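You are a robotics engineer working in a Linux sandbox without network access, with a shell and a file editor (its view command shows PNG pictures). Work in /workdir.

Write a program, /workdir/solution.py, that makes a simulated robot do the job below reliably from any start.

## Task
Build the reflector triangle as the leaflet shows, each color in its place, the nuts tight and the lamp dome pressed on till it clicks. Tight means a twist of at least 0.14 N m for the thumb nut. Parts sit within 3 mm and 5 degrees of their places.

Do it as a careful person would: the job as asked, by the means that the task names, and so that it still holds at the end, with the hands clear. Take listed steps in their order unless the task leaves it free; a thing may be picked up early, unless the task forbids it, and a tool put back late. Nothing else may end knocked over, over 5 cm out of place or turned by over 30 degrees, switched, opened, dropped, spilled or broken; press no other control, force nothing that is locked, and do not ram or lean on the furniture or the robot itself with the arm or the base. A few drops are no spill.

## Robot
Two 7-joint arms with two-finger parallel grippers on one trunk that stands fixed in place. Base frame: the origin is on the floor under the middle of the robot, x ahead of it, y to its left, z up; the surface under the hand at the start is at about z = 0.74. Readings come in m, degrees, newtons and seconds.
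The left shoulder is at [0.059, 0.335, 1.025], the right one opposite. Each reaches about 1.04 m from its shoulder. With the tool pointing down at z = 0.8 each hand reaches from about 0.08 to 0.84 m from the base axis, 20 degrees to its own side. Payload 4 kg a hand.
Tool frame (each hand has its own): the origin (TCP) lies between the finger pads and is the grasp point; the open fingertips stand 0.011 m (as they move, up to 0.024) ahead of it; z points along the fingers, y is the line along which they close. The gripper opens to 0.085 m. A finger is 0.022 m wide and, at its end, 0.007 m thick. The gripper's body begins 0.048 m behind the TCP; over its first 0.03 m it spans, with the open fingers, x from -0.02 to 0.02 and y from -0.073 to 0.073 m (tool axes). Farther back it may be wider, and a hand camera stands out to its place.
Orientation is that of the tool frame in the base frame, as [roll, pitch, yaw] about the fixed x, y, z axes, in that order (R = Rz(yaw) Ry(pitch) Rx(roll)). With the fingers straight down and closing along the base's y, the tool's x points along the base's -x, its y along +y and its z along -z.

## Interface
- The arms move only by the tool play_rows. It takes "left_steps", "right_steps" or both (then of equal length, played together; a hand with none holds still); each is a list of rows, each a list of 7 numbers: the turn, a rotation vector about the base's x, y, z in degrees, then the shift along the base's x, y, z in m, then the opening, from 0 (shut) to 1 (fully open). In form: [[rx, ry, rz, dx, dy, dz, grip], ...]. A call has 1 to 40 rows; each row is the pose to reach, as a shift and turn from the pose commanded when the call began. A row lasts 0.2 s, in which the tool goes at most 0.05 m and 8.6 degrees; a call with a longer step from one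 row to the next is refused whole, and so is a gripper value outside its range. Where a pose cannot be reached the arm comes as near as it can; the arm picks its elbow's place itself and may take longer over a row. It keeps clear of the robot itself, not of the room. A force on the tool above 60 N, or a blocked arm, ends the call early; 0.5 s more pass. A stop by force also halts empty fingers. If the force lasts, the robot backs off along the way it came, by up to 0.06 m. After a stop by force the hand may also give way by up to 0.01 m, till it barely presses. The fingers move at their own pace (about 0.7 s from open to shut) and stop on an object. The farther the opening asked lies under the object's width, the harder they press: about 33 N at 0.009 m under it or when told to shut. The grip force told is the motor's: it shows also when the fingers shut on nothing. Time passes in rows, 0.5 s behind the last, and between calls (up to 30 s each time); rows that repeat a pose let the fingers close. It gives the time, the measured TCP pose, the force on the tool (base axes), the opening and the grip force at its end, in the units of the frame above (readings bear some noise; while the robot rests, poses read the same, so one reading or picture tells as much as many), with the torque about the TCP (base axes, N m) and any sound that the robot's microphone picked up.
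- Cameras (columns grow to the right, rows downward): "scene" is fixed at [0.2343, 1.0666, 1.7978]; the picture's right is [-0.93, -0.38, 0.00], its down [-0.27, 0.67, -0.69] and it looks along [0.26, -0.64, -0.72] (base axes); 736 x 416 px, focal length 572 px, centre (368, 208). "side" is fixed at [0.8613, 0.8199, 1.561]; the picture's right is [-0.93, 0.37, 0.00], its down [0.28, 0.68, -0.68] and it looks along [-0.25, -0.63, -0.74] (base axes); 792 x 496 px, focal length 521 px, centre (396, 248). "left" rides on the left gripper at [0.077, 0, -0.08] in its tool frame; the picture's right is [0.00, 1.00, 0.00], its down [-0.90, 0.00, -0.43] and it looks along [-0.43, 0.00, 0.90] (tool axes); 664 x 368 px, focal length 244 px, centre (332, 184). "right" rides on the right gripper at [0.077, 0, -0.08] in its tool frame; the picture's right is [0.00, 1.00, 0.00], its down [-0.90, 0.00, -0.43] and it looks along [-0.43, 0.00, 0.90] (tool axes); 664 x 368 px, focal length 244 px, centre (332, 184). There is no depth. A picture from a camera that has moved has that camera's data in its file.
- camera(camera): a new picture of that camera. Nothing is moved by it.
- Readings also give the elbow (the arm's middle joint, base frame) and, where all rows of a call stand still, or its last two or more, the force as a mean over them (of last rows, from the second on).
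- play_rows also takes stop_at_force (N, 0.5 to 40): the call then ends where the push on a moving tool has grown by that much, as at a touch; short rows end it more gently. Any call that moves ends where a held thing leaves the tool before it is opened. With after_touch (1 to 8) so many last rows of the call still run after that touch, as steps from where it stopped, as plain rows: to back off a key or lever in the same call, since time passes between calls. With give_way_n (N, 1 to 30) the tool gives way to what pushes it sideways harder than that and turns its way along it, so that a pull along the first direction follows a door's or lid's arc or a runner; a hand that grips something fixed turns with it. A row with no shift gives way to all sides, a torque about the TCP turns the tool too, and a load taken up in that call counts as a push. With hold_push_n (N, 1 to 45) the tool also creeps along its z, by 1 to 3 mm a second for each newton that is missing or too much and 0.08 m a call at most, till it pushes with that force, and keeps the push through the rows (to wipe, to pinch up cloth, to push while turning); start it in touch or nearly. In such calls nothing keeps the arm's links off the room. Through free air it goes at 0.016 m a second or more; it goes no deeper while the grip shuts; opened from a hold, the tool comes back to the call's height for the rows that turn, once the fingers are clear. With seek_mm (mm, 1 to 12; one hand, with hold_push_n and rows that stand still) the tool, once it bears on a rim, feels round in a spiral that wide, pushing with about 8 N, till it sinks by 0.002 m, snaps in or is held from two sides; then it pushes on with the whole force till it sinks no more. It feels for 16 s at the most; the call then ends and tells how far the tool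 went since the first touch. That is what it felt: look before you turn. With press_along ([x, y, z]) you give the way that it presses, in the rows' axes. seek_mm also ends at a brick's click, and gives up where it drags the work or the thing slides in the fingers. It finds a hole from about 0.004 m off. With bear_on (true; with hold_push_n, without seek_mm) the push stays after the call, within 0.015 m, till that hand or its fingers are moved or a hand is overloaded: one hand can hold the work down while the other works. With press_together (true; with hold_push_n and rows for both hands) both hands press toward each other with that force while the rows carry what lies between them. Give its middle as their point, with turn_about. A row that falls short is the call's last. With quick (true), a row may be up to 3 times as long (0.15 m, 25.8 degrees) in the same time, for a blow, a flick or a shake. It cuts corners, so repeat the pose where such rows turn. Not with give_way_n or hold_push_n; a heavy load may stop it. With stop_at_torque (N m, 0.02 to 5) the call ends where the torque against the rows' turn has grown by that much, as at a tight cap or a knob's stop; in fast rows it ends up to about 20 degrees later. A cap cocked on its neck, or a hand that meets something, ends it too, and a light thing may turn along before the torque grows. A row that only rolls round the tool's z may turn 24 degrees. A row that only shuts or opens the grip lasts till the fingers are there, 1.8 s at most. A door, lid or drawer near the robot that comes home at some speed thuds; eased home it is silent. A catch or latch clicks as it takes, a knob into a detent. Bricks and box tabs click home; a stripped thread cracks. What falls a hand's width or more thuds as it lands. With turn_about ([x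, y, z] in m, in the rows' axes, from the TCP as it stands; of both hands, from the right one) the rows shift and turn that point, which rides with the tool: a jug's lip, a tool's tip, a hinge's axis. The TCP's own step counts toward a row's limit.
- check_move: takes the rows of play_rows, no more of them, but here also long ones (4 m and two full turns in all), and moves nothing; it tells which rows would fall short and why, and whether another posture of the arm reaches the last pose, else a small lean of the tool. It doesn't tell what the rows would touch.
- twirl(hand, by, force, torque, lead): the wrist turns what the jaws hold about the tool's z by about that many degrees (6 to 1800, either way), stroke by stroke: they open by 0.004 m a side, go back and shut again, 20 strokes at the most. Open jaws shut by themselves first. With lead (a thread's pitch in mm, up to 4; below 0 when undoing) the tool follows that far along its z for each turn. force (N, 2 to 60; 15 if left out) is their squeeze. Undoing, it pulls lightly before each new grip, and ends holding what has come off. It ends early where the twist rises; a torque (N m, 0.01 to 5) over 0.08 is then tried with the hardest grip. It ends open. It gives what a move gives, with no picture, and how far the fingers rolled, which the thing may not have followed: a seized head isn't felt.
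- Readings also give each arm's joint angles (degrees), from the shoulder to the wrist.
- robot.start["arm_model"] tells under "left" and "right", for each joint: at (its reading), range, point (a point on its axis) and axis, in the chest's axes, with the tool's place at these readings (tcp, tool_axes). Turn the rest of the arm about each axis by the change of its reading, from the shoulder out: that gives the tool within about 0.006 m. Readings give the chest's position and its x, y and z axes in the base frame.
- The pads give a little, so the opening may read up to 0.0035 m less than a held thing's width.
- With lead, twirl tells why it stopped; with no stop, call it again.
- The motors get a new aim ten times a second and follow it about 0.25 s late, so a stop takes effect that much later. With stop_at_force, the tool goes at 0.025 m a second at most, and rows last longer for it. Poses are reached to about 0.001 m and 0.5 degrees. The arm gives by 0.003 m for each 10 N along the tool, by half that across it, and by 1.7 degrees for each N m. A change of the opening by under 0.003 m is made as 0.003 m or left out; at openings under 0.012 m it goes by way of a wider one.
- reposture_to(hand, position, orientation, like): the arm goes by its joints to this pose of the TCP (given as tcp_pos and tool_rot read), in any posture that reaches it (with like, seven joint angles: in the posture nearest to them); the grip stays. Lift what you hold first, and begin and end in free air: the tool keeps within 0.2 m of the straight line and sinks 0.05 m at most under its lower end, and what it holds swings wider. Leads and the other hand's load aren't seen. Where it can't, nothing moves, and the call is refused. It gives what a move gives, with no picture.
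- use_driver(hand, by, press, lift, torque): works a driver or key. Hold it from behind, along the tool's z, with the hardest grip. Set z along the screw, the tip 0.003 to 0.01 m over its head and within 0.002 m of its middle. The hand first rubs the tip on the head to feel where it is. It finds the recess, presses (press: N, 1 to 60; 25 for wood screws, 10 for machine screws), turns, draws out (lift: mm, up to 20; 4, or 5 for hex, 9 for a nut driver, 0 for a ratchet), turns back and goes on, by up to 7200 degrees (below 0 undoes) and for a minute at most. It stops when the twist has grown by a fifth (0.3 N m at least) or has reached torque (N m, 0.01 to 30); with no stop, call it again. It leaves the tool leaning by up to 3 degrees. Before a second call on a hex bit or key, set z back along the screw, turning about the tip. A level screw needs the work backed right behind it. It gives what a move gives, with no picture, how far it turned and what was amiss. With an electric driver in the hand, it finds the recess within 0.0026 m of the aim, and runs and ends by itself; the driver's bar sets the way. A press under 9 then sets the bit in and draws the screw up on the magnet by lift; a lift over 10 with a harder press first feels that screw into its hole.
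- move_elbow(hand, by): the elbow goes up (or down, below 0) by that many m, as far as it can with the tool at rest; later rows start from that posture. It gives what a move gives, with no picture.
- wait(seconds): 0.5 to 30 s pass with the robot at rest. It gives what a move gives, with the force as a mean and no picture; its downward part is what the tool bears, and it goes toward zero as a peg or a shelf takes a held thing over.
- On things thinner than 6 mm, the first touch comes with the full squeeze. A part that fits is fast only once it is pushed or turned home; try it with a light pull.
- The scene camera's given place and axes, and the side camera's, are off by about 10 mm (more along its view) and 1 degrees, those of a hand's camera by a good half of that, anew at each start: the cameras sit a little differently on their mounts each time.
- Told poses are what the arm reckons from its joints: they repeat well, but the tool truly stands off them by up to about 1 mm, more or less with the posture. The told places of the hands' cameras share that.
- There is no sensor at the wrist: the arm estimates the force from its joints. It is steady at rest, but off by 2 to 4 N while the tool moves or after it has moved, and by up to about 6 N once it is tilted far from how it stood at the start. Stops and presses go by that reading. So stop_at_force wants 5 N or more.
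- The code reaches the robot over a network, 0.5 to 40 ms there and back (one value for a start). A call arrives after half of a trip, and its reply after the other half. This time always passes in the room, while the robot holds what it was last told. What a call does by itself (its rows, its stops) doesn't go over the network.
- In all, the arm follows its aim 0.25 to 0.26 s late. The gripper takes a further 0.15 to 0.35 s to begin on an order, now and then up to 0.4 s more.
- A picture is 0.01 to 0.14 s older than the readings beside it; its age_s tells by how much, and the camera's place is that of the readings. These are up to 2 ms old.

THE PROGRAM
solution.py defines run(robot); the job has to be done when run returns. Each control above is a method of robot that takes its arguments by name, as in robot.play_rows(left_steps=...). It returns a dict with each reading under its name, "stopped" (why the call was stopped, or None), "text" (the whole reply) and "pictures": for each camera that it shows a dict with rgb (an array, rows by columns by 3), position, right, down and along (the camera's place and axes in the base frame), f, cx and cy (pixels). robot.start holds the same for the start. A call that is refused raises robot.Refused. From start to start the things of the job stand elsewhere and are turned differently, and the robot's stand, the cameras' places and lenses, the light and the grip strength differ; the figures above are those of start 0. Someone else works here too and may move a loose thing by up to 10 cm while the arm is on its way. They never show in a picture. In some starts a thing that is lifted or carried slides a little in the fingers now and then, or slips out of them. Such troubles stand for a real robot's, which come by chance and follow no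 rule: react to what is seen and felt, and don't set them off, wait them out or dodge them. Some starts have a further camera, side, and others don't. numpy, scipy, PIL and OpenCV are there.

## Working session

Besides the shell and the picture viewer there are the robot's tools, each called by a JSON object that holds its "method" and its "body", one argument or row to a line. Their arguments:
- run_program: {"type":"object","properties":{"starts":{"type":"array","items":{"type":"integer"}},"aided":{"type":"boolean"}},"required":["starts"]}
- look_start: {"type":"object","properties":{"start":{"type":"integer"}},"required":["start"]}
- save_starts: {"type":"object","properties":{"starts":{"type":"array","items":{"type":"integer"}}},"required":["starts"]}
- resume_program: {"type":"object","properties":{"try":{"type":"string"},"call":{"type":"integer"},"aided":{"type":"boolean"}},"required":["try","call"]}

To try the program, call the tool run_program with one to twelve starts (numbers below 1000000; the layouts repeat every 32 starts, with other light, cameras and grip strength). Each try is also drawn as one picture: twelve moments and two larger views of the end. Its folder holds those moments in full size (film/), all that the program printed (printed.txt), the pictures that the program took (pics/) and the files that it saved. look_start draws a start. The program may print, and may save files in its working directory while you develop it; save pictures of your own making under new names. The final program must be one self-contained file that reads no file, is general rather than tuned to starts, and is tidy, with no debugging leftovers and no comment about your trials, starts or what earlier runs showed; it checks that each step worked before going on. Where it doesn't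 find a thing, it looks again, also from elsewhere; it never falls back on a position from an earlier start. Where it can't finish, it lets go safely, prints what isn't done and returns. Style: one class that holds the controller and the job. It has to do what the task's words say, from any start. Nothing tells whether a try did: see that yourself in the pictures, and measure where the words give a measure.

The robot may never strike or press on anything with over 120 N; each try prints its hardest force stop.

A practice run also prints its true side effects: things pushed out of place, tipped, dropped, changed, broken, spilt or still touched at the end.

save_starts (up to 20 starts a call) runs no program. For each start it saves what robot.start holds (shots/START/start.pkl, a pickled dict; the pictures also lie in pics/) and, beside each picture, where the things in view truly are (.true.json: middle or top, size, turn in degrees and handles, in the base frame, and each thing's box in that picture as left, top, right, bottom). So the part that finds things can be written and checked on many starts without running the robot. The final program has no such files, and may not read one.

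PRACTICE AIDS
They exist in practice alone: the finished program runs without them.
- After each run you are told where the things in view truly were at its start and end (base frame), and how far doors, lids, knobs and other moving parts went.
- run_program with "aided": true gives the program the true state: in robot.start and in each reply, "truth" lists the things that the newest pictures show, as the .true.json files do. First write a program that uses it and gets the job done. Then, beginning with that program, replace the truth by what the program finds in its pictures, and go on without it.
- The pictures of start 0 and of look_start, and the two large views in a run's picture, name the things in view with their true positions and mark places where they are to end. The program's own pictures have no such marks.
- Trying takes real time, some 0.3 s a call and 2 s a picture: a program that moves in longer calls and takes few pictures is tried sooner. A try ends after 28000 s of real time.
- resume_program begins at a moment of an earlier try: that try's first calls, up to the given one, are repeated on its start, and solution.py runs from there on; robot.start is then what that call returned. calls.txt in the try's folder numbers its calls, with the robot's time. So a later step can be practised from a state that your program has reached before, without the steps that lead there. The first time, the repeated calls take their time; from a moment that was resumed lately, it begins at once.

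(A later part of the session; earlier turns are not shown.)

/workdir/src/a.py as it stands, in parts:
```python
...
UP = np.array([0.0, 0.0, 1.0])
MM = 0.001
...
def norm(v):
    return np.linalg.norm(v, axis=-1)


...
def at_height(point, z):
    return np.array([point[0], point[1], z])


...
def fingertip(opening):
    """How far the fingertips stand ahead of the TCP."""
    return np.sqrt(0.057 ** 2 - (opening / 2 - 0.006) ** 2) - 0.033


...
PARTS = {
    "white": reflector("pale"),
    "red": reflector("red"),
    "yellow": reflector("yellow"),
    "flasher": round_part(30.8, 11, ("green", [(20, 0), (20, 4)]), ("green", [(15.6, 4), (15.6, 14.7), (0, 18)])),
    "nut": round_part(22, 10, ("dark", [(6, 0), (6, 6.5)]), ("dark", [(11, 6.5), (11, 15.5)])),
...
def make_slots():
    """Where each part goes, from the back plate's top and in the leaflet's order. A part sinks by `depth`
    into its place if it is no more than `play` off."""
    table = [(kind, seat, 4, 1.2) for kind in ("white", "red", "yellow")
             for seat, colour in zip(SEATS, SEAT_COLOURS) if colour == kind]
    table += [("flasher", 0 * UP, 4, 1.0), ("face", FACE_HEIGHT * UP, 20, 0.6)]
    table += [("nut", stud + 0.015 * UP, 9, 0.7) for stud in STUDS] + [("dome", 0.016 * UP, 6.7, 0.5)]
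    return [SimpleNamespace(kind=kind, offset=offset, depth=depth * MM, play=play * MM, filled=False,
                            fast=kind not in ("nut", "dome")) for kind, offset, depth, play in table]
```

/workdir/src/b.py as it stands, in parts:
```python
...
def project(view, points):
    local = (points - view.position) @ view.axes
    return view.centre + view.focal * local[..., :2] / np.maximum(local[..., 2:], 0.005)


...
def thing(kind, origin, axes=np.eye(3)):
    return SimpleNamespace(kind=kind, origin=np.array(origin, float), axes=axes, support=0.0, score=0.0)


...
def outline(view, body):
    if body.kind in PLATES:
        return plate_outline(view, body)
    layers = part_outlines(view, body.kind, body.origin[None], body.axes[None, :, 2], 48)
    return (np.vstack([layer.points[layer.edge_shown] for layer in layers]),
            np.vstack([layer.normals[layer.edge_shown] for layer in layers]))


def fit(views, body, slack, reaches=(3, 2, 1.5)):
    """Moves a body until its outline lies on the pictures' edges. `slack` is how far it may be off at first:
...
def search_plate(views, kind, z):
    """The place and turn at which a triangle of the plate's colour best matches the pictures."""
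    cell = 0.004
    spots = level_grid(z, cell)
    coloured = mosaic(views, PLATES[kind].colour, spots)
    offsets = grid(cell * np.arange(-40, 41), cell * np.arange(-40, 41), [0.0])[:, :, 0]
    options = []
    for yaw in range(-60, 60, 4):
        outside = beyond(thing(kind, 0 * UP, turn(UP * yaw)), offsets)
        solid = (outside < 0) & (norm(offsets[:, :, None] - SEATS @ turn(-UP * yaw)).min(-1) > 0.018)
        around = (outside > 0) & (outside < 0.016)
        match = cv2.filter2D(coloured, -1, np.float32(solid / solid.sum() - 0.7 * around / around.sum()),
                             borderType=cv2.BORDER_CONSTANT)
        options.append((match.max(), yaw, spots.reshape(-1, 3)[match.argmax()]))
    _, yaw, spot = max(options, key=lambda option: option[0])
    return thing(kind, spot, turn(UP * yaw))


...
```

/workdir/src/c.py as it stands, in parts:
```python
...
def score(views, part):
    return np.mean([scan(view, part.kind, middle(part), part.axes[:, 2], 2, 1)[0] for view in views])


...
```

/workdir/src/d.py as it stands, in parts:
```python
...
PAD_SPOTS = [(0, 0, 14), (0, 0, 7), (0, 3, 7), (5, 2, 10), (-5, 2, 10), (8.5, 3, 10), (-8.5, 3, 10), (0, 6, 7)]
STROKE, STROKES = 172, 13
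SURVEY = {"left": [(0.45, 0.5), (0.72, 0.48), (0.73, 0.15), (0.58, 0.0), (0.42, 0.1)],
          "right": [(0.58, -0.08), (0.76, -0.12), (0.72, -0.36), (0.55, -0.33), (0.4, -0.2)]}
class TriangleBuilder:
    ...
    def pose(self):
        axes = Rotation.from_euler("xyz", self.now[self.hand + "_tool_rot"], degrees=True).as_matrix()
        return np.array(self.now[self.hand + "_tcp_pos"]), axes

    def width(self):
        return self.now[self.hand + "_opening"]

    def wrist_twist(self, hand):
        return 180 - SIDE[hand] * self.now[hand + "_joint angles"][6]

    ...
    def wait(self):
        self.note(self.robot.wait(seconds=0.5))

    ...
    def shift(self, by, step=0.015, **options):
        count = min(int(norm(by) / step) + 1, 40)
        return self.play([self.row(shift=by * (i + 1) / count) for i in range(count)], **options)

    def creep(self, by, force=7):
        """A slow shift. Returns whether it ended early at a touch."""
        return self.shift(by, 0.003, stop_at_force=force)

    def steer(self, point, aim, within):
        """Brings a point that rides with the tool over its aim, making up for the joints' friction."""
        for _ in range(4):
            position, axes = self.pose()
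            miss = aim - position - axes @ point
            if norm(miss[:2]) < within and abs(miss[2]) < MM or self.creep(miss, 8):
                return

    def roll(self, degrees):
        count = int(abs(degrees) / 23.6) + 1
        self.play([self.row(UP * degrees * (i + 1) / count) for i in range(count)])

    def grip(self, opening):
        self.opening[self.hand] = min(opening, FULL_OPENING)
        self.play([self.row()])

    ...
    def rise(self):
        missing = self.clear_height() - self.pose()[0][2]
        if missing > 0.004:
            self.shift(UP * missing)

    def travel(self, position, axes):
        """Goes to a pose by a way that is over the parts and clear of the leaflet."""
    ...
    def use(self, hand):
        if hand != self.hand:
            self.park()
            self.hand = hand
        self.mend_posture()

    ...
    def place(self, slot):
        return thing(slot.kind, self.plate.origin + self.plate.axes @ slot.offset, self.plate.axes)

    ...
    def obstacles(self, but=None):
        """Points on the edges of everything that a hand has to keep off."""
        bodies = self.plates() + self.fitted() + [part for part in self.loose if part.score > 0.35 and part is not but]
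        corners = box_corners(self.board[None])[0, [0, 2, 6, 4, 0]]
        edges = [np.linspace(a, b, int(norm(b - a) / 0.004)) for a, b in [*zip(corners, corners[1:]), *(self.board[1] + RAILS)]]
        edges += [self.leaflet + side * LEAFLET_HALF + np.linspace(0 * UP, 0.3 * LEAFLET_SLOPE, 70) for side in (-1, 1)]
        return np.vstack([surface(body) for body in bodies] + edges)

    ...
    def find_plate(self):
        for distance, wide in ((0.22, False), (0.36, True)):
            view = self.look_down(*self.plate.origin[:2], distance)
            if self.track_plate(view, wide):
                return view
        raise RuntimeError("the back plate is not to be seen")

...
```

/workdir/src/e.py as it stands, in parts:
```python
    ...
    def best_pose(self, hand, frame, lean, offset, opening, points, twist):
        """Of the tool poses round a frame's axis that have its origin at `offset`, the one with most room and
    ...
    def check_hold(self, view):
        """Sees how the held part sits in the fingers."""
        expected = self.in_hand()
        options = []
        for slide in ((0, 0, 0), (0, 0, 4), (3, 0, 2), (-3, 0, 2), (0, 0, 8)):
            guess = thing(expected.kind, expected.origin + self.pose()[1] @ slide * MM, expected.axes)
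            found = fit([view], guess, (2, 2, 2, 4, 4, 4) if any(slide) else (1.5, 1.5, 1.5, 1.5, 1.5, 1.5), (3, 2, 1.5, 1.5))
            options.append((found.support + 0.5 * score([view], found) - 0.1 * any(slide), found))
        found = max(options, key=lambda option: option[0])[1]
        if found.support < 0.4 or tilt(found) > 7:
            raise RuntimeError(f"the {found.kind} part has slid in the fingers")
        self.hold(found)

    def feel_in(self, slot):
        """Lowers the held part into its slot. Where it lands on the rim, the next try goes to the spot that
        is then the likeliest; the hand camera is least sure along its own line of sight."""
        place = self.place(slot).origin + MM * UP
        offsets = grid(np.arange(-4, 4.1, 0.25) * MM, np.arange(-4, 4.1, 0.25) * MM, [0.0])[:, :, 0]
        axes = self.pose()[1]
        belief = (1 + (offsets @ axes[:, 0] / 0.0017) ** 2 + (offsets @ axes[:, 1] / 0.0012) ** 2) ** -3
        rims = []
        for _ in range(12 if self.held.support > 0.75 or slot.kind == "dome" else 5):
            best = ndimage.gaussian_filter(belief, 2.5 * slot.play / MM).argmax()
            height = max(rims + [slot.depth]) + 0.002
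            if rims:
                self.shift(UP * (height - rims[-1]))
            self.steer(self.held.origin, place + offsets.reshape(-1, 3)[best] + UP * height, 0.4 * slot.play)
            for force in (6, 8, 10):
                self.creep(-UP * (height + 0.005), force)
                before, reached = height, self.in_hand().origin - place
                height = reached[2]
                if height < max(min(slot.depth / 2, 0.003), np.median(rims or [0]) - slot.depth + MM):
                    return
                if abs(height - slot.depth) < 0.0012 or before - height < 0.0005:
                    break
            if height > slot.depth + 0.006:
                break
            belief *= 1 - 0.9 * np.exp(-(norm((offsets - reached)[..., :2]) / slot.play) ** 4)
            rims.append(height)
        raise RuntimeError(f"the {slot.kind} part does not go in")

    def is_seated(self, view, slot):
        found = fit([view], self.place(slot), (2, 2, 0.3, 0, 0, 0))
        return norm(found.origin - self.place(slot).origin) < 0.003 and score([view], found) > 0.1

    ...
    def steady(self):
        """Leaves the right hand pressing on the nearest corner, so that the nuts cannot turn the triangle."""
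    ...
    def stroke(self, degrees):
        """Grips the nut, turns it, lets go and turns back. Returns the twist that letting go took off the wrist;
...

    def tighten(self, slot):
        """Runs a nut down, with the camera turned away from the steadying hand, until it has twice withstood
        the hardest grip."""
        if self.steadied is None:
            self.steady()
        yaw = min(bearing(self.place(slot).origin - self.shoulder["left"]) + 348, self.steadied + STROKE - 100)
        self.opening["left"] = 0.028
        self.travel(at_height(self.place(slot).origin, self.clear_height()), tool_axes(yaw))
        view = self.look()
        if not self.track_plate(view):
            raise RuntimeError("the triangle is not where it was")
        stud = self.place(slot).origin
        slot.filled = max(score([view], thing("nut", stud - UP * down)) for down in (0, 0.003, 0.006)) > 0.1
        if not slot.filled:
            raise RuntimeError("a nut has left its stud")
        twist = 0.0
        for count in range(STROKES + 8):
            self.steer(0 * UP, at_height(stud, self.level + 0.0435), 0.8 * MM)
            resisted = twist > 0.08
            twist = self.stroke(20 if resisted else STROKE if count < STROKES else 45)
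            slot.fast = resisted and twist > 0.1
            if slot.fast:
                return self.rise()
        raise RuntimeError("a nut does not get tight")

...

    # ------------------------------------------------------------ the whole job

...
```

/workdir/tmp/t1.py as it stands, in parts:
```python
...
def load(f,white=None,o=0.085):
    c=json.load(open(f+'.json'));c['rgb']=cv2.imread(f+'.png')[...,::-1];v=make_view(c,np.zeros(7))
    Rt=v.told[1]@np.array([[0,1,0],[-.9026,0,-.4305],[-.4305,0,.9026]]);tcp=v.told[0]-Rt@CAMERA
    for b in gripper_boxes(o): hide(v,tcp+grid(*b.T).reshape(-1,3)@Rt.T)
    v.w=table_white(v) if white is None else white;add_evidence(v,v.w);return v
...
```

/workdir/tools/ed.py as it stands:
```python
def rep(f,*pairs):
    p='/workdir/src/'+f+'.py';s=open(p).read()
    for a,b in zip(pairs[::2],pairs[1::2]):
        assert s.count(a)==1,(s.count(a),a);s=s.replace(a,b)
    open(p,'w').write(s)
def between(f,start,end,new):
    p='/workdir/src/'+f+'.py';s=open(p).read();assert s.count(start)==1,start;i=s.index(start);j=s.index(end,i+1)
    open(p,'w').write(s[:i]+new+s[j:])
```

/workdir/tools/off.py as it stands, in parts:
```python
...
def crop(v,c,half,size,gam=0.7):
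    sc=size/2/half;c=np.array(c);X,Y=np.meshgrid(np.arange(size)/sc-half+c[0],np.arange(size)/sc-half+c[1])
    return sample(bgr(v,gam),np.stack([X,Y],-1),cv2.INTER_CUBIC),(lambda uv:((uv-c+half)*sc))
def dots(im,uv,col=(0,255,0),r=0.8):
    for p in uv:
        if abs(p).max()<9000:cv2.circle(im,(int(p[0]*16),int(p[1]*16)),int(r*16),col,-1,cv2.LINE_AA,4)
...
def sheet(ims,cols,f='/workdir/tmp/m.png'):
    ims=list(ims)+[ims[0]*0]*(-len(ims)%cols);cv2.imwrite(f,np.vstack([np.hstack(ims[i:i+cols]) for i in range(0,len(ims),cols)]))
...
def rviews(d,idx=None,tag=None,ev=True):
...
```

```bash
cd /workdir; for d in runs/01[78]* runs/02[01]*; do echo -n "$(basename $d): "; grep -m3 "    hold" $d/log.txt | awk '{printf "%s ",$NF}'; echo; done; grep -h HEARD runs/0*/log.txt | awk '{print $3}' | sort | uniq -c; python3 -c "
import json
t=json.load(open('shots/17/pics/000_scene.true.json'));print([x for x in t['things'] if 'thumb' in x['name']], [k for k in t])"; awk '$2>=790 && $2<=812' runs/021_start81/calls.txt | cut -c1-100 | head -8; sed -n '/^STEP 960/,/^STEP 1053/p' runs/021_start100/log.txt | cut -c1-170 | head -60
```

```text
017_start64: 42.0 41.9 42.1 
017_start65: 40.7 40.7 40.9 
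017_start67: 
017_start70: 36.1 34.9 36.3 
018_start64: 42.0 42.2 41.8 
018_start67: 33.3 32.8 32.4 
018_start81: 32.8 32.5 32.6 
018_start87: 37.3 36.4 37.2 
020_start33: 32.6 32.7 32.5 
020_start38: 44.3 43.4 44.0 
020_start81: 32.5 32.7 33.1 
021_start100: 27.5 28.0 27.9 
021_start101: 35.2 35.7 35.5 
021_start103: 28.2 28.2 27.9 
021_start81: 32.7 33.1 32.9 
021_start98: 40.6 40.9 40.3 
021_start99: 34.8 34.8 34.5 
      3 snap
[{'name': 'thumb nut', 'centre': [0.717, -0.14, 0.757], 'size': [0.022, 0.022, 0.016], 'yaw': -90.0, 'tilt': 0, 'foot_top_z': [0.749, 0.765], 'box': [457, 258, 469, 270]}] ['time_s', 'things']
596 791.0 s play_rows
597 792.0 s play_rows
598 792.8 s play_rows
599 793.9 s wait
600 793.9 s camera
601 797.5 s play_rows
602 801.4 s play_rows
603 802.4 s wait
STEP 960.5 real 3119 ['dome'] 1 loose d10 n2 n2 n2 w2 w2 w2 w2 w2 w3 w3 w3
  look #113 fit_part/pick_up/inspect left 979.8 [0.6949 0.1087 0.8607] q [20, 60, 2, 42, -2, 78, 116]
  look #114 fit_part/pick_up/inspect left 982.8 [0.7328 0.0387 0.8477] q [24, 66, 2, 31, -2, 76, 112]
    measure #114 dome[0.7169, 0.0448, 0.7492] t0.0 sc0.83 su0.85 moved [-0.3, 0.1, 0.2] [0.81, 0.82]
    plan left lean 10 twist 104 open 0.0628 h 26.1 ([0.0, 0.0, 16.0], 137)
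  look #115 fit_part/pick_up left 985.7 [0.7177 0.0534 0.805 ] q [19, 70, 1, 31, -11, 78, 84]
    measure #115 dome[0.7171, 0.0449, 0.7492] t0.0 sc0.87 su0.83 moved [0.2, 0.1, -0.0] [0.79, 0.82, 0.87]
    hold [-1.3, 0.6, 26.2] w 0.0484 27.8
  look #116 fit_part left 995.2 [0.5761 0.1755 0.8201] q [18, 41, 9, 94, -20, 41, 63]
    hold [-4.0, -0.2, 28.4] w 0.0484 27.7
    CHECK #116 dome tool [-2.7, -0.2, 2.2] t0.2 su [0.56, 0.7, 0.59, 0.68, 0.55]
    fit[track_plate] #116 fitted face[0.5768, 0.1737, 0.7638] t0.1 sc0.00 su1.00 moved [-0.8, 0.0, 0.7] yaw 0.52
    probe dome 6 True at [0.3, 0.2, 2.5] tool [-0.0, -0.4] w 0.0484 [0.0, 1.3, 1.2]
  look #117 fit_part left 1003.4 [0.5742 0.1775 0.8222] q [17, 40, 8, 94, -19, 41, 63]
    fit[track_plate] #117 fitted face[0.5764, 0.1738, 0.7636] t0.1 sc0.00 su1.00 moved [-0.4, 0.1, 0.6] yaw 0.50
    fit[is_seated] #117 dome[0.5771, 0.1737, 0.7706] t0.1 sc0.00 su0.67 moved [0.7, -0.1, 0.0] score 0.41 tool [0.4, -0.5, 0.0]
STEP 1003.4 real 3237 [] 0 loose n2 n2 w2 w2 w2 w2 w2 w3 w3 w3
    press [0.5737 0.1777 0.8292] [0.1, 0.5, -1.3]
    touch in press_dome [0.5772 0.1738 0.8219] [0.0, 1.2, -0.3]
    press [0.5775 0.1737 0.8216] [-1.2, 1.6, 4.9]
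    press [0.5775 0.1737 0.8215] [-1.4, 2.4, 9.5]
    press [0.5775 0.1737 0.8214] [-3.0, 3.0, 14.4]
    press [0.5777 0.1736 0.8213] [-4.8, 3.5, 19.8]
    press [0.5778 0.1735 0.8212] [-5.8, 3.9, 23.1]
    press [0.5779 0.1735 0.8211] [-7.5, 4.5, 28.2]
    press [0.578  0.1735 0.8211] [-8.6, 3.9, 32.9]
    press [0.5781 0.1735 0.821 ] [-10.4, 4.5, 37.9]
    press [0.5782 0.1734 0.821 ] [-12.1, 5.0, 43.0]
    press [0.5784 0.1733 0.8209] [-13.9, 5.7, 48.0]
    press [0.5786 0.1733 0.8209] [-15.5, 6.2, 53.1]
    press [0.5786 0.1733 0.8217] [1.2, 1.5, 7.8]
Looking again: the dome did not click.
RECOVER 1019.5
  look #118 recover/recover left 1025.6 [0.575  0.2105 0.8702] q [16, 39, 6, 84, -5, 57, 77]
  look #119 recover/find_plate left 1028.4 [0.5791 0.2078 0.8893] q [15, 38, 4, 82, -3, 60, 83]
    fit[track_plate] #119 fitted face[0.5776, 0.1735, 0.7635] t0.0 sc0.00 su1.00 moved [1.2, -0.4, 0.5] yaw 0.41
STEP 1028.4 real 3336 [] 0 loose n2 n2 w2 w2 w2 w2 w2 w3 w3 w3
    press [0.5791 0.2078 0.8893] [0.9, 1.3, 0.1]
    touch in press_dome [0.5785 0.1736 0.8216] [0.9, 1.1, -0.8]
    press [0.578  0.1735 0.8214] [0.3, 1.4, 4.8]
    press [0.578  0.1735 0.8213] [-1.5, 2.2, 10.1]
    press [0.5781 0.1735 0.8212] [-3.1, 2.8, 15.0]
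    press [0.5782 0.1735 0.8212] [-4.8, 3.4, 20.1]
    press [0.5783 0.1734 0.8211] [-6.5, 4.1, 25.2]
    press [0.5784 0.1734 0.8211] [-6.4, 4.7, 29.7]
    press [0.5785 0.1733 0.8211] [-7.6, 5.1, 33.2]
    press [0.5787 0.1733 0.821 ] [-8.4, 4.6, 37.9]
    press [0.5788 0.1732 0.821 ] [-10.2, 5.2, 42.9]
    press [0.5791 0.1731 0.8209] [-11.9, 5.8, 48.0]
    press [0.5793 0.1728 0.8211] [-13.6, 6.5, 53.1]
    press [0.5794 0.1727 0.8215] [0.9, 1.3, 8.3]
Looking again: the dome did not click.
RECOVER 1044.9
  look #120 recover/recover left 1050.8 [0.5875 0.2099 0.8697] q [13, 40, 0, 81, 0, 58, 89]
  look #121 recover/find_plate left 1053.3 [0.5866 0.2058 0.8901] q [13, 39, -1, 80, 1, 61, 92]
    fit[track_plate] #121 fitted face[0.5787, 0.1729, 0.7637] t0.0 sc0.00 su1.00 moved [1.2, -0.6, 0.6] yaw 0.31
STEP 1053.3 real 3433 [] 0 loose n2 n2 w2 w2 w2 w2 w2 w3 w3 w3
```

```bash
cd /workdir; for s in 98 99; do sed -n '/measure #[0-9]* dome/,$p' runs/021_start$s/log.txt | grep -v "look #\|STEP\|plan" | cut -c1-130; done;  sed -n '/^STEP 629/,/^STEP 725/p' runs/021_start99/log.txt | grep -v "look #\|STEP\|plan" | cut -c1-120 | head -24; python3 tools/ins.py . runs/021_start* runs/018_start* | tail -130 | cut -c1-150 | awk 'NR<=0 || /nut|dome/' | head -40
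```

```text
    measure #117 dome[0.7679, 0.0462, 0.7492] t0.0 sc0.83 su0.88 moved [-0.8, -0.1, 0.1] [0.84, 0.87]
    measure #118 dome[0.7678, 0.0467, 0.7492] t0.0 sc0.83 su0.85 moved [-0.1, 0.5, -0.0] [0.87, 0.86, 0.84]
    hold [-0.9, -0.6, 26.8] w 0.0487 40.9
    hold [-1.3, -0.6, 26.5] w 0.0487 40.3
    CHECK #119 dome tool [-0.4, -0.6, -0.3] t0.5 su [0.62, 0.47, 0.38, 0.68, 0.6]
    fit[track_plate] #119 fitted face[0.6309, 0.1733, 0.7639] t0.1 sc0.00 su1.00 moved [0.6, -0.7, 0.8] yaw 1.04
    probe dome 6 True at [-0.1, -0.0, 4.3] tool [-0.1, 0.1] w 0.0487 [1.2, -0.2, -0.2]
    probe dome 8 True at [0.5, -0.0, 3.6] tool [0.2, -0.4] w 0.0487 [0.3, 0.8, 0.5]
    probe dome 10 False at [0.6, -1.3, 1.1] tool [1.4, 0.1] w 0.0487 [-1.6, -0.7, 6.7]
    fit[track_plate] #120 fitted face[0.6308, 0.1735, 0.7637] t0.1 sc0.00 su1.00 moved [-0.1, 0.2, 0.7] yaw 1.02
    fit[is_seated] #120 dome[0.6308, 0.1738, 0.7708] t0.1 sc0.00 su0.56 moved [0.0, 0.3, 0.1] score 0.28 tool [-0.2, -0.1, -0.1]
    press [0.6265 0.1793 0.829 ] [0.7, -2.1, -2.5]
    touch in press_dome [0.6311 0.173  0.8208] [1.2, 0.9, 0.8]
    press [0.6309 0.1732 0.8178] [0.3, -0.3, 0.5]
    press [0.631  0.1736 0.8157] [0.8, -0.4, 2.7]
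    press [0.6313 0.1735 0.8156] [-0.1, 0.0, 6.2]
    press [0.6314 0.1733 0.8155] [-1.3, 0.5, 10.9]
    press [0.6315 0.1732 0.8154] [-3.0, 1.2, 15.5]
    press [0.6315 0.1732 0.8153] [-4.4, 1.9, 19.7]
    HEARD : snap 1125.0
    press [0.6313 0.1733 0.8142] [-7.0, 2.6, 23.0]
    press [0.6306 0.1729 0.8346] [1.0, -0.1, -1.6]
The reflector triangle is built.
    measure #129 dome[0.7168, 0.1468, 0.7486] t0.0 sc0.81 su0.85 moved [-0.8, -0.9, -0.2] [0.9, 0.71]
    measure #130 dome[0.7171, 0.1465, 0.7486] t0.0 sc0.75 su0.84 moved [0.3, -0.3, 0.0] [0.86, 0.74, 0.63]
    hold [-0.1, -0.2, 25.0] w 0.0489 34.9
    hold [0.4, 0.4, 23.8] w 0.0489 34.4
    CHECK #131 dome tool [0.5, 0.4, -1.2] t0.7 su [0.86, 0.57, 0.56, 0.72, 0.54]
    fit[track_plate] #131 fitted face[0.5769, 0.2762, 0.7626] t0.1 sc0.00 su1.00 moved [-0.9, 0.6, 0.1] yaw 1.49
    probe dome 6 True at [0.3, 0.1, -0.1] tool [-0.2, -0.2] w 0.0489 [0.1, 1.0, 2.4]
    fit[track_plate] #132 fitted face[0.5773, 0.277, 0.7626] t0.1 sc0.00 su1.00 moved [0.5, 0.8, 0.1] yaw 1.45
    fit[is_seated] #132 dome[0.5774, 0.2766, 0.7697] t0.1 sc0.00 su0.71 moved [0.1, -0.5, 0.1] score 0.40 tool [0.4, -0.3, -0.1]
    press [0.577  0.2768 0.8273] [1.1, 1.1, 1.0]
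    touch in press_dome [0.5778 0.2764 0.8154] [0.1, 1.0, 1.4]
    press [0.5782 0.2763 0.8152] [-0.7, 1.0, 6.1]
    press [0.5783 0.2764 0.8148] [-1.5, 0.5, 11.0]
    HEARD : snap 1173.5
    press [0.5778 0.2764 0.8137] [-3.5, 0.7, 15.3]
    press [0.578  0.2764 0.8404] [0.4, 1.6, -0.2]
The reflector triangle is built.
 627 #107 nut r 0 s[-0.1, -0.5, 0.3] t0.7 1.0/1.0 w21.6/21.6 seat[-0.2, 0.4] 0.67 (0.0,0.6:8.8) (-0.2,0.4:-1.9) 
 660 #112 nut r 0 s[0.3, -1.0, 1.1] t0.8 0.96/1.0 w22.0/22.0 seat[0.1, -0.4] 0.85 (0.6,0.5:8.8) (-0.3,-0.6:-2.2) 
 760 #124 nut l 0 s[0.2, -0.1, -0.1] t0.3 1.0/1.0 w22.0/22.0 seat[0.9, 0.0] 0.80 (-0.5,0.5:-1.8) 
 564 #100 nut r10 s[-0.6, 0.2, -0.1] t0.4 0.96/0.96 w21.6/21.6 seat[0.4, -0.3] 0.90 (-0.4,1.1:9.4) (0.2,-0.6:-1.6) 
 601 #105 nut r20 s[0.2, 0.6, 0.1] t0.3 0.88/0.88 w21.3/21.3 seat[0.4, -0.2] 1.00 (0.1,-0.1:-1.1) 
 628 #110 nut r20 s[0.4, 0.3, -0.1] t0.3 0.96/0.96 w22.1/22.1 seat[-0.2, -0.2] 0.96 (-0.5,-0.4:-1.0) 
 629 #106 nut l 0 s[-2.7, -0.7, 0.1] t2.7 0.54/1.0 w21.3/21.3 seatNone [] (-0.5,-0.2:6.0) (-0.4,-0.2:6.0) (0.7,-1.1:6.0) (0.7,-1.0:6.0) (0.4,-0.0:5.8)
 725 #112 nut l 0 s[-0.7, -0.1, 0.1] t0.4 0.96/0.96 w21.3/21.3 seat[0.5, -0.6] 0.74 (-0.2,-0.5:-2.0) 
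 751 #117 nut l10 s[-0.1, 0.3, 0.2] t0.1 1.0/1.0 w22.1/22.1 seat[0.1, -0.1] 0.92 (0.2,0.4:-2.3) 
 777 #122 nut l20 s[0.3, -1.4, 0.4] t0.1 1.0/1.0 w22.1/22.1 seat[0.3, 0.3] 1.00 (0.2,0.1:7.2) (0.2,-0.1:-2.5) 
 619 #114 nut r20 s[0.2, -0.3, -0.3] t0.3 0.96/0.97 w21.7/21.3 seat[-0.4, 0.3] 0.91 (0.2,-0.2:9.1) (0.2,-0.1:9.1) (-0.3,1.2:-2.6) 
 656 #119 nut r20 s[0.0, -0.6, -0.2] t0.7 0.96/0.96 w21.3/21.3 seat[-0.3, 0.1] 0.96 (0.2,-0.1:-3.0) 
 710 #127 nut l 0 s[-3.3, -0.5, 0.2] t2.3 0.4/0.72 w21.7/21.3 seatNone [] (-0.4,0.2:6.1) (-0.4,0.0:6.1) (1.0,1.1:6.2) (1.1,0.9:6.2) (0.4,0.2:6.2) (0.4
 816 #133 nut l 0 s[-0.2, -0.0, -0.0] t0.3 1.0/1.0 w21.3/21.3 seat[0.7, -0.1] 0.84 (0.2,0.0:-1.8) 
 578 #100 nut l10 s[0.2, -0.0, 0.1] t0.1 1.0/1.0 w22.1/22.1 seat[-0.7, -0.1] 0.80 (1.1,0.1:8.7) (0.8,0.1:8.7) (0.4,0.2:8.6) (0.8,0.2:8.6) (-0.3,0.2:8.
 621 #105 nut l 0 s[-0.2, 0.4, -0.2] t0.2 1.0/1.0 w21.1/21.1 seat[-0.6, -0.4] 0.61 (-0.8,-0.1:8.6) (-0.7,-0.1:8.5) (0.9,-0.2:8.6) (1.0,-0.1:8.6) (-0.1
 668 #110 nut l20 s[0.1, -0.2, -0.4] t0.2 0.96/0.96 w21.1/21.1 seat[-1.2, 0.1] 1.00 (0.4,-0.4:9.2) (0.5,-0.4:9.3) (-1.0,-0.1:8.1) (-0.5,-0.1:-1.7) 
 622 #105 nut r 0 s[-0.5, 0.1, 0.7] t0.3 1.0/1.0 w21.6/21.6 seat[0.5, -0.3] 0.86 (-0.4,-0.2:-2.2) 
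 648 #110 nut r 0 s[-0.5, 0.1, 0.7] t0.2 1.0/1.0 w21.6/21.6 seat[0.4, -0.5] 0.64 (0.1,-0.3:-2.7) 
 522 #97 nut l10 s[-0.2, 0.3, -0.2] t0.6 0.96/0.96 w22.0/22.0 seat[0.5, 0.7] 0.84 (-0.5,-0.1:-2.4) 
 548 #102 nut r10 s[-0.2, -0.3, 0.7] t0.3 1.0/1.0 w22.0/22.0 seat[0.1, 0.4] 0.73 (-0.2,0.0:-1.6) 
 580 #107 nut r10 s[-0.1, -0.4, 0.2] t0.3 0.92/0.96 w21.3/21.3 seat[0.5, 0.6] 0.77 (-0.6,0.8:-1.6) 
```

```bash
cd /workdir; cat > tmp/u6.py <<'E'
exec(open('/workdir/tools/off.py').read())
ims=[]
for d,idx in(('100',[116]),('98',[119]),('99',[131]),('99',[106]),('99',[112]),('99',[96])):
    V,D=rviews('runs/021_start'+d,idx,ev=False);v=V[0]
    F=[f for f in v.fits if f[0]=='check_hold'];best=max(F,key=lambda f:f[2].support)
    exp=F[0][1];P,n=outline(v,exp);uv=project(v,P);c=(uv.max(0)+uv.min(0))/2
    row=[]
    for b in (exp,best[2]):
        im,m=crop(v,c,np.ptp(uv,axis=0).max()*0.72,260);dots(im,m(project(v,outline(v,b)[0])));row.append(im)
    ims.append(np.vstack(row));print(d,exp.kind,[(((f[2].origin-exp.origin)@v.pose[1]*1e3).round(1).tolist(),round(f[2].support,2)) for f in F])
sheet(ims,6)
E
python3 tmp/u6.py
```

```text
100 dome [([-0.0, -0.5, -0.1], np.float64(0.56)), ([0.0, -0.7, 3.9], np.float64(0.7)), ([1.7, -0.2, 2.3], np.float64(0.59)), ([-2.7, -0.2, 2.2], np.float64(0.68)), ([0.3, 0.5, 7.8], np.float64(0.55))]
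98 dome [([-0.4, -0.6, -0.3], np.float64(0.62)), ([-0.4, -0.6, 3.6], np.float64(0.47)), ([2.6, -0.9, 1.4], np.float64(0.38)), ([-2.6, -1.1, 1.7], np.float64(0.68)), ([-0.4, -0.7, 8.5], np.float64(0.6))]
99 dome [([0.5, 0.4, -1.2], np.float64(0.86)), ([-0.6, -0.3, 4.0], np.float64(0.57)), ([3.6, -0.3, 1.0], np.float64(0.56)), ([-3.5, 0.5, 1.9], np.float64(0.72)), ([0.5, 0.1, 7.7], np.float64(0.54))]
99 nut [([-0.5, 1.0, -0.1], np.float64(0.54)), ([-0.1, 1.7, 4.1], np.float64(0.35)), ([3.4, -0.7, 2.0], np.float64(0.54)), ([-2.7, -0.7, 0.1], np.float64(1.0)), ([-0.1, 0.9, 7.9], np.float64(0.41))]
99 nut [([-0.7, -0.1, 0.1], np.float64(0.96)), ([0.1, 0.5, 3.9], np.float64(0.42)), ([3.2, -1.0, 2.4], np.float64(0.46)), ([-2.2, -0.1, 1.7], np.float64(0.96)), ([-0.2, -0.6, 8.2], np.float64(0.69))]
99 flasher [([0.3, 0.1, -0.4], np.float64(0.81)), ([-1.1, 0.4, 3.5], np.float64(0.72)), ([2.6, 0.1, 1.4], np.float64(0.39)), ([-2.8, 0.2, 2.6], np.float64(0.9)), ([-0.5, 0.4, 7.9], np.float64(0.49))]
```

View /workdir/tmp/m.png

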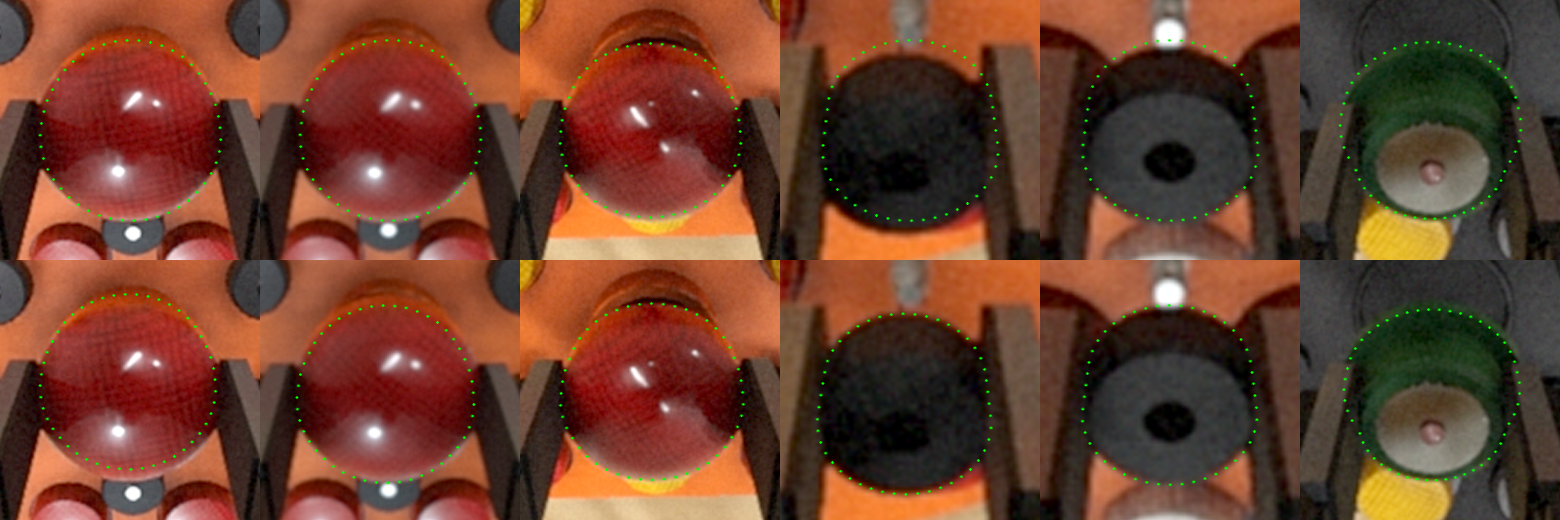

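```bash
cd /workdir; python3 tools/ins.py . runs/017_start* runs/018_start* runs/020_start* runs/021_start* > tmp/all_ins.txt; wc -l tmp/all_ins.txt; python3 - <<'E'
import re,numpy as np
S=[]
for l in open('/workdir/tmp/all_ins.txt'):
    m=re.search(r's\[(.*?)\]',l)
    if m:
        s=np.array(eval(m[1]))
        if np.linalg.norm(s)>1.7:print(l[:170].rstrip())
        else:S.append(s)
print(len(S),np.mean(S,0),np.std(S,0))
E
sed -n '/^def fit(/,/^def search_plate/p' src/b.py; grep -h "Looking again" runs/01[78]*/log.txt runs/021*/log.txt | cut -c1-80 | sort | uniq -c | sort -rn | head -20
```

```text
179 tmp/all_ins.txt
 710 #127 nut l 0 s[-3.3, -0.5, 0.2] t2.3 0.4/0.72 w21.7/21.3 seatNone [] (-0.4,0.2:6.1) (-0.4,0.0:6.1) (1.0,1.1:6.2) (1.1,0.9:6.2) (0.4,0.2:6.2) (0.4,0.0:6.2) (-1.2,-0.5
 489 #87 yel l10 s[-0.2, 1.3, -1.2] t0.1 0.98/0.98 w28.8/28.8 seat[-0.7, -0.1] 0.76 (0.7,0.4:3.6) (-0.2,0.2:0.3)
 526 #92 fla l 0 s[0.9, 1.1, -1.2] t0.5 0.97/0.97 w30.4/30.4 seat[-1.2, 0.1] 0.60 (0.5,0.3:0.5)
 226 #47 red l 0 s[0.6, 1.0, -1.3] t0.2 0.98/0.98 w29.3/29.3 seat[-0.6, -0.0] 0.77 (0.3,0.2:0.6)
 277 #57 red l 0 s[0.3, 1.0, -1.4] t0.4 1.0/1.0 w29.3/29.3 seat[-0.5, -0.2] 0.69 (0.5,-0.4:0.2)
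 398 #77 yel l 0 s[-0.2, 1.1, -1.4] t0.5 0.93/0.95 w28.8/28.8 seat[-0.6, -0.5] 0.46 (0.3,-0.7:0.4)
 432 #82 yel l 0 s[0.7, 1.1, -1.1] t0.4 0.98/0.98 w28.8/28.8 seat[-1.3, -0.3] 0.67 (-0.3,-0.4:0.5)
 460 #87 fla l 0 s[-1.0, 1.1, 3.2] t0.5 0.53/0.86 w30.7/30.7 seat[-1.4, -0.5] 0.30 (0.6,-0.3:1.0)
 960 #116 dom l10 s[-2.7, -0.2, 2.2] t0.2 0.56/0.7 w48.4/48.4 seat[0.4, -0.5] 0.41 (-0.0,-0.4:2.5)
 532 #92 fla l 0 s[-1.3, 1.3, 7.3] t1.5 0.58/0.88 w30.4/30.4 seat[-1.8, 0.2] 0.62 (0.4,-0.1:0.6)
 562 #96 fla l 0 s[-2.8, 0.2, 2.6] t1.8 0.81/0.9 w30.7/30.7 seat[-1.8, 0.2] 0.58 (-1.0,-0.0:1.4)
 629 #106 nut l 0 s[-2.7, -0.7, 0.1] t2.7 0.54/1.0 w21.3/21.3 seatNone [] (-0.5,-0.2:6.0) (-0.4,-0.2:6.0) (0.7,-1.1:6.0) (0.7,-1.0:6.0) (0.4,-0.0:5.8) (0.4,0.1:5.8) (-0.4
150 [ 0.21733333 -0.098      -0.37266667] [0.38170611 0.5021912  0.56319288]
def fit(views, body, slack, reaches=(3, 2, 1.5)):
    """Moves a body until its outline lies on the pictures' edges. `slack` is how far it may be off at first:
    along x, y, z in millimetres, then about x, y, z. The last view is trusted; the others may be shifted
    a little. The result's support is the share of its outline that was found."""
    body = thing(body.kind, body.origin, body.axes)
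    contrast = PLATES[body.kind].contrast if body.kind in PLATES else None
    prior = np.diag((np.r_[MM * np.array(slack[:3]), np.radians(slack[3:]), [0.5 * MM] * 3] + 1e-6) ** -2)
    moved = np.zeros(9)
    for reach in reaches:
        rows, misses, visible = [], [], 0
        for view in views:
            earlier = view is not views[-1]
            points, normals = outline(view, thing(body.kind, body.origin + earlier * moved[6:], body.axes))
            edges, found = find_edges(view, points, normals, reach, contrast)
            visible += in_sight(view, points).sum()
            pixels = project(view, points)
            slope = np.c_[view.focal * normals, -dot(normals, pixels - view.centre)] @ view.axes.T
            slope /= np.maximum((points - view.position) @ view.axes[:, 2:], 0.005)
            rows.append(np.c_[slope, np.cross(points - body.origin, slope), earlier * slope][found])
            misses.append(dot(edges - pixels, normals)[found])
        rows, misses, step = np.vstack(rows), np.concatenate(misses), np.zeros(9)
        for scale in (reach, reach / 2, reach / 3, reach / 3):
            weighted = rows.T * 0.5 / (1 + ((misses - rows @ step) / scale) ** 2)
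            step = np.linalg.solve(weighted @ rows + prior, weighted @ misses - prior @ moved)
        moved += step
        body.origin, body.axes = body.origin + step[:3], turn(np.degrees(step[3:6])) @ body.axes
        body.support = (abs(misses - rows @ step) < 0.9).sum() / max(visible, 20)
    return body


# ---------------------------------------------------------------- finding the plates, the board and the leaflet

def level_grid(z, cell):
    return grid(np.arange(0.15, 1.0, cell), np.arange(-0.6, 0.95, cell), [z])[:, :, 0]


def mosaic(views, colour, spots):
    """The evidence for a colour at each spot of a grid."""
    seen = sum(sample(np.float32(view.free), project(view, spots)) for view in views)
    return sum(sample(colour_map(view, colour), project(view, spots)) for view in views) / np.maximum(seen, 1)


def search_plate(views, kind, z):
     22 Looking again: there is no room to grasp the red part.
     12 Looking again: a nut does not get tight.
     10 Looking again: the white part is not where it was seen.
      8 Looking again: the left arm fell short of its aim.
      8 Looking again: the dome did not click.
      7 Looking again: a part has left its seat.
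      3 Looking again: the right arm fell short of its aim.
      2 Looking again: the yellow part is not where it was seen.
      2 Looking again: the red part does not go in.
      2 Looking again: the nut part does not go in.
      2 Looking again: the left arm stopped: stopped in row 4 (left hand): the held thin
      1 Looking again: the right arm stopped: stopped in row 5 (right hand): the held th
      1 Looking again: the right arm stopped: stopped in row 2 (right hand): the held th
      1 Looking again: the red part is not where it was seen.
      1 Looking again: the nut part is not where it was seen.
      1 Looking again: it is not clear how the white part lies.
      1 Looking again: it is not clear how the red part lies.
      1 Looking again: it is not clear how the dome part lies.
```

```bash
cd /workdir; grep -h "probe face" runs/0*/log.txt | cut -c1-60 | head -20; grep -h -i "roll\|stroke" runs/018_start67/log.txt | cut -c1-170 | sed -n '17,36p'; grep -n "def stroke" -A42 runs/018_start67/solution.py | head -5;  grep -n "def roll" -A6 runs/018_start67/solution.py
```

```text
    probe face 6 True at [0.0, 0.1, -1.0] tool [0.0, -0.1] w
    probe face 6 True at [0.5, 0.2, -0.2] tool [0.4, -0.3] w
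    probe face 6 True at [-0.4, -0.2, -0.5] tool [-0.2, 0.4]
    probe face 6 True at [0.3, 1.1, -0.5] tool [-0.0, -1.2] 
    probe face 6 True at [0.5, 0.4, -0.5] tool [0.3, -0.5] w
    probe face 6 True at [0.5, 0.5, -0.1] tool [0.3, -0.7] w
    probe face 6 True at [0.1, -0.1, -0.5] tool [0.1, 0.0] w
    probe face 6 True at [-0.1, -0.2, -0.7] tool [-0.1, 0.2]
    roll -188 True 893.9 [0.6293 0.272  0.7986] [179.9, -0.3, 113.8] T -0.2 F [3.6, 1.2, -0.6] [1.1, 0.2, 18.3] 0.0211
    roll -188 True 898.7 [0.6289 0.2725 0.7988] [179.8, -0.3, 113.5] T -0.25 F [1.4, 1.0, -1.7] [1.2, 0.3, 18.4] 0.0211
    roll -188 True 905.7 [0.6288 0.2725 0.7976] [179.5, -0.4, 112.8] T -0.31 F [1.9, 1.4, -1.0] [0.9, -0.1, 18.4] 0.0211
    roll -188 True 911.9 [0.6285 0.2726 0.7971] [179.2, -0.5, 109.8] T -0.03 F [2.6, 0.5, 0.2] [0.9, 0.0, 18.2] 0.0211
    roll -188 True 917.7 [0.6287 0.2722 0.7975] [179.4, -0.8, 112.9] T -0.18 F [0.3, 0.8, -2.3] [1.0, 0.2, 18.1] 0.0211
    roll -188 True 922.6 [0.6286 0.2718 0.7974] [179.3, -1.0, 108.4] T -0.17 F [2.5, 0.3, -1.7] [1.0, 0.1, 18.4] 0.0218
    roll -188 True 927.5 [0.6287 0.2722 0.7971] [179.2, -1.1, 111.3] T -0.16 F [-0.3, 0.9, -0.8] [1.3, 0.7, 18.1] 0.0211
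    roll -188 True 932.4 [0.6282 0.2725 0.797 ] [179.1, -1.1, 111.0] T -0.17 F [1.9, 0.4, -1.1] [0.5, 0.7, 18.1] 0.0211
    roll -188 True 937.2 [0.6281 0.2724 0.7968] [179.0, -1.2, 111.3] T -0.21 F [1.7, 2.0, -0.2] [0.6, 0.7, 18.2] 0.0211
    roll -188 True 942.4 [0.628  0.2726 0.7968] [178.9, -1.4, 111.2] T -0.11 F [2.4, 0.8, -1.5] [0.6, 0.8, 18.0] 0.0211
    roll -188 True 947.2 [0.6278 0.2724 0.7965] [178.8, -1.4, 111.6] T -0.21 F [3.6, 1.8, -2.9] [0.7, 0.9, 18.0] 0.0211
    roll -188 True 952.8 [0.6281 0.2725 0.7977] [178.9, -1.5, 111.9] T -0.25 F [0.6, 2.4, -1.4] [0.8, 0.7, 18.2] 0.0211
    roll -188 True 957.7 [0.628  0.2725 0.7974] [178.7, -1.6, 111.7] T -0.14 F [2.9, 0.3, -0.8] [1.1, 1.3, 17.7] 0.0211
    roll -188 True 962.6 [0.6279 0.2726 0.7974] [178.6, -1.8, 111.7] T -0.14 F [4.7, 2.2, -0.4] [0.5, 0.4, 18.3] 0.0211
    roll -188 True 1014.4 [0.6273 0.278  0.7977] [-180.0, -0.3, 113.1] T -0.29 F [1.4, 0.3, -2.0] [-0.4, -3.2, 17.2] 0.0211
    roll -188 True 1023.3 [0.6279 0.277  0.7975] [179.7, -0.5, 111.7] T -0.09 F [3.0, 0.1, -0.8] [-0.4, -3.5, 18.4] 0.0211
    roll -45 False 1025.5 [0.628  0.2782 0.7975] [179.8, -0.6, 67.2] T 0.15 F [2.4, 2.5, -0.9] [0.0, -2.8, 17.9] 0.0221
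    roll -188 True 1042.6 [0.5557 0.3187 0.7973] [-179.8, 0.1, 90.6] T 0.01 F [0.7, -0.5, -2.0] [0.6, -1.8, 17.6] 0.0218
    roll -188 False 1050.5 [0.5548 0.3182 0.7969] [-179.5, 0.2, -72.3] T -0.04 F [-2.1, -1.9, -0.8] [1.1, -1.2, 17.2] 0.0211
    roll -188 False 1061.0 [0.5563 0.3195 0.7966] [-179.5, 0.0, -72.3] T 0.09 F [-4.2, 0.1, -1.9] [1.5, -0.4, 17.0] 0.0218
718:    def roll(self, degrees, **options):
719-        count = int(abs(degrees) / 23.6) + 1
720-        return self.play([self.row(UP * degrees * (i + 1) / count) for i in range(count)], **options)
721-
722-    def grip(self, opening):
723-        self.opening[self.hand] = min(opening, FULL_OPENING)
724-        self.play([self.row()])
--
1432:        def roll(s,d,**o):
1433-            r=super().roll(d,**o)
1434-            if d<0:print('    roll',d,r,s.now['clock'],s.pose()[0],s.now['left_tool_rot'],'T',s.now['left_torque'][2],'F',s.now['left_ft_force'],s.now['right_ft_force'],s.width())
1435-            return r
1436-        def mean_torque(s,n):
1437-            r=super().mean_torque(n)
1438-            if n>1:print('    torque',n,round(r,3))
```

```bash
cd /workdir; python3 - <<'E'
import sys;sys.path.insert(0,'tools')
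from ed import *
rep('a','''("dome", 0.016 * UP, 6.7, 0.5)]''','''("dome", 0.016 * UP, 5.5, 0.5)]''',
'''play=play * MM, filled=False,
''','''play=play * MM, filled=False, turned=0,
''')
rep('d','''STROKE, STROKES = 172, 13
''','''STROKE, THREAD = 172, 2190
''')
between('e','''        options = []
        for slide in (''','''        found = max(options''','''        options = []
        for slide in (0, -3, 4, 8):
            guess = thing(expected.kind, expected.origin + self.pose()[1][:, 2] * slide * MM, expected.axes)
            found = fit([view], guess, (1.2, 1.2, 3, 4, 4, 4) if slide else (1.5, 1.5, 1.5, 1.5, 1.5, 1.5), (3, 2, 1.5, 1.5))
            doubt = bool(slide) * (0.25 if found.kind == "dome" else 0.12)  # One can see through the dome's edge.
            options.append((found.support + 0.5 * score([view], found) - doubt, found))
''')
rep('e','''                if height < max(min(slot.depth / 2, 0.003), np.median(rims or [0]) - slot.depth + MM):
                    return
                if abs(height - slot.depth) < 0.0012 or before - height < 0.0005:
                    break
            if height > slot.depth + 0.006:
                break
''','''                if height < max(0.002, np.median(rims or [0]) - slot.depth + MM):
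                    return
                if abs(height - slot.depth) < 0.0012 or before - height < 0.0005 or slot.kind == "dome":
                    break
            if abs(height - slot.depth) > (0.0025 if len(rims) > 2 else 0.006) and slot.kind != "face":
                break
''')
between('e','''    def tighten(self, slot):''','''        if self.steadied is None:
            self.steady()''','''    def tighten(self, slot):
        """Runs a nut down the whole thread, with the camera turned away from the steadying hand. Then short
        strokes go on until the nut has clearly withstood the hardest grip."""
''')
between('e','''        slot.filled = max(score([view], thing("nut"''','''    # ------------------------------------------------------------ the whole job''','''        if max(score([view], thing("nut", stud - UP * down)) for down in (0, 0.003, 0.006)) < 0.1:
            slot.filled, slot.turned = False, 0
            raise RuntimeError("a nut has left its stud")
        twists = []
        while len(twists) < 8:
            self.steer(0 * UP, at_height(stud, self.level + 0.0435), 0.8 * MM)
            degrees = np.clip(THREAD - slot.turned, 22, STROKE)
            twist = self.stroke(degrees)
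            slot.turned += degrees
            if slot.turned > THREAD:
                twists.append(twist)
            slot.fast = len(twists) > 1 and np.mean(twists) > 0.03 + 0.14 / np.sqrt(len(twists))
            if slot.fast:
                return self.rise()
        raise RuntimeError("a nut does not get tight")

    def press_dome(self, slot):
        """Pushes straight down on the dome's top with shut fingers, harder and harder until it clicks.
        A dome that rides high on the collar is not forced, but left to be fitted again."""
        self.use("left")
        top = thing("dome", self.place(slot).origin + UP * PARTS["dome"].height)
        pose = self.best_pose("left", top, 0, UP * (fingertip(0.006) + 0.012), 0.006, self.obstacles(), self.wrist_twist("left"))
        if not pose:
            raise RuntimeError("the dome is out of reach")
        self.shift(UP * max(pose[0][2] - self.pose()[0][2], 0))
        self.grip(0.0)
        self.travel(*pose)
        rest = np.array(self.now["left_ft_force"])
        self.creep(-UP * 0.02)
        for _ in range(18):
            push = self.now["left_ft_force"] - rest
            high = self.pose()[0][2] - pose[0][2] + 0.012
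            if self.clicked or push[2] > (12 if high > 0.003 else 50):
                break
            self.shift(at_height(0.12 * MM * push, -0.003), 0.002)
        self.shift(UP * (0.032 - high))
        slot.fast = self.clicked
        if not slot.fast:
            if high > 0.003 or self.failures % 3 == 2:
                self.unfit(slot, high)
            raise RuntimeError("the dome did not click")

    def unfit(self, slot, high):
        part = thing(slot.kind, self.place(slot).origin + UP * high)
        part.score, slot.filled = 1.0, False
        self.loose.append(part)

''')
E
grep -n "^def thing" -A6 src/b.py; grep -n "def press_dome" -A3 src/e.py | head -2; python3 - <<'E'
import numpy as np
ft=np.sqrt(0.057 ** 2 - (0.003 - 0.006) ** 2) - 0.033
for face,z in((0.7637,0.8155),(0.7626,0.8152),(0.7636,0.8215),(0.7637,0.8142)):
    print(z-(face-0.009+0.016+0.0222+ft))
E
```

```text
121:def thing(kind, origin, axes=np.eye(3)):
122-    return SimpleNamespace(kind=kind, origin=np.array(origin, float), axes=axes, support=0.0, score=0.0)
123-
124-
125-def tilt(body):
126-    return angle(body.axes[:, 2], UP)
127-
361:    def press_dome(self, slot):
362-        """Pushes straight down on the dome's top with shut fingers, harder and harder until it clicks.
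-0.001320997883030861
-0.0005209978830307271
0.004779002116969244
-0.002620997883030829
```

```bash
cd /workdir; python3 - <<'E'
import sys;sys.path.insert(0,'tools')
from ed import *
between('e','''            if self.clicked or push[2] > (12''','''    # ------------------------------------------------------------ the whole job''','''            if self.clicked or push[2] > (12 if high > 0.0025 else 50):
                break
            self.shift(at_height(0.12 * MM * push, -0.003), 0.002)
        self.shift(UP * (0.032 - high))
        if high > 0.0025 and not self.clicked:
            dome = thing("dome", self.place(slot).origin + UP * high)
            dome.score, slot.filled = 1.0, False
            self.loose.append(dome)
        slot.fast = self.clicked and self.is_seated(self.find_plate(), slot)
        if not slot.fast:
            raise RuntimeError("the dome has not clicked home")

''')
between('dev','''        def roll(s,d):''','''        def calibrate''','''        def stroke(s,d):
            def T():return f"{s.now['left_torque'][2]:.2f}/{s.now['left_tool_rot'][2]}"
            s.grip(0.0);m=[T()]
            if abs(s.width()-0.022)>0.003:raise RuntimeError('no nut between the fingers')
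            s.roll(-d);a=s.now['left_torque'][2];m.append(T());w=s.width()
            if d<172 or len(m)and int(s.now['clock'])%3==0:
                s.wait();m.append(T());s.wait();m.append(T())
            s.grip(0.028);r=a-s.now['left_torque'][2];m.append('open '+T())
            if len(m)>3:s.wait();m.append(T())
            if 'truth' in s.now and (d<172 or not sum(x.turned for x in s.slots if not x.fast)):
                s.shift(UP*0.0);q=robot.camera(camera='left');m+=[f"TRUE {t['centre']} {t['yaw']}" for t in q['truth'] if 'thumb' in t['name'] and norm((t['centre']-s.pose()[0])[:2])<0.01]
            s.roll(d);print('    stroke',d,round(r,3),s.now['clock'],w,*m);return r
''')
E
grep -n "truth" src/collect.py tools/base.py | head -5
```

```text
src/collect.py:11:            rec.append(dict(tag=s.tag,hand=h,rgb=np.uint8(v.rgb),told=v.told,centre=v.centre,free=v.free,pose=s.pose(h),opening=s.now[h+'_opening'],truth=s.now.get('truth')))
src/collect.py:19:            T=[t for t in robot.start['truth'] if 'plate' not in t['name'] and (t['centre'][1]<0)==(h=='right')]
src/collect.py:32:    pickle.dump(dict(rec=rec,mount=b.mount,white=b.white,plate=(b.plate.origin,b.plate.axes),truth=robot.start['truth']),open('rec.pkl','wb'))
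src/collect.py:33:    print(robot.start['truth'][0],time.time()-t0)
```

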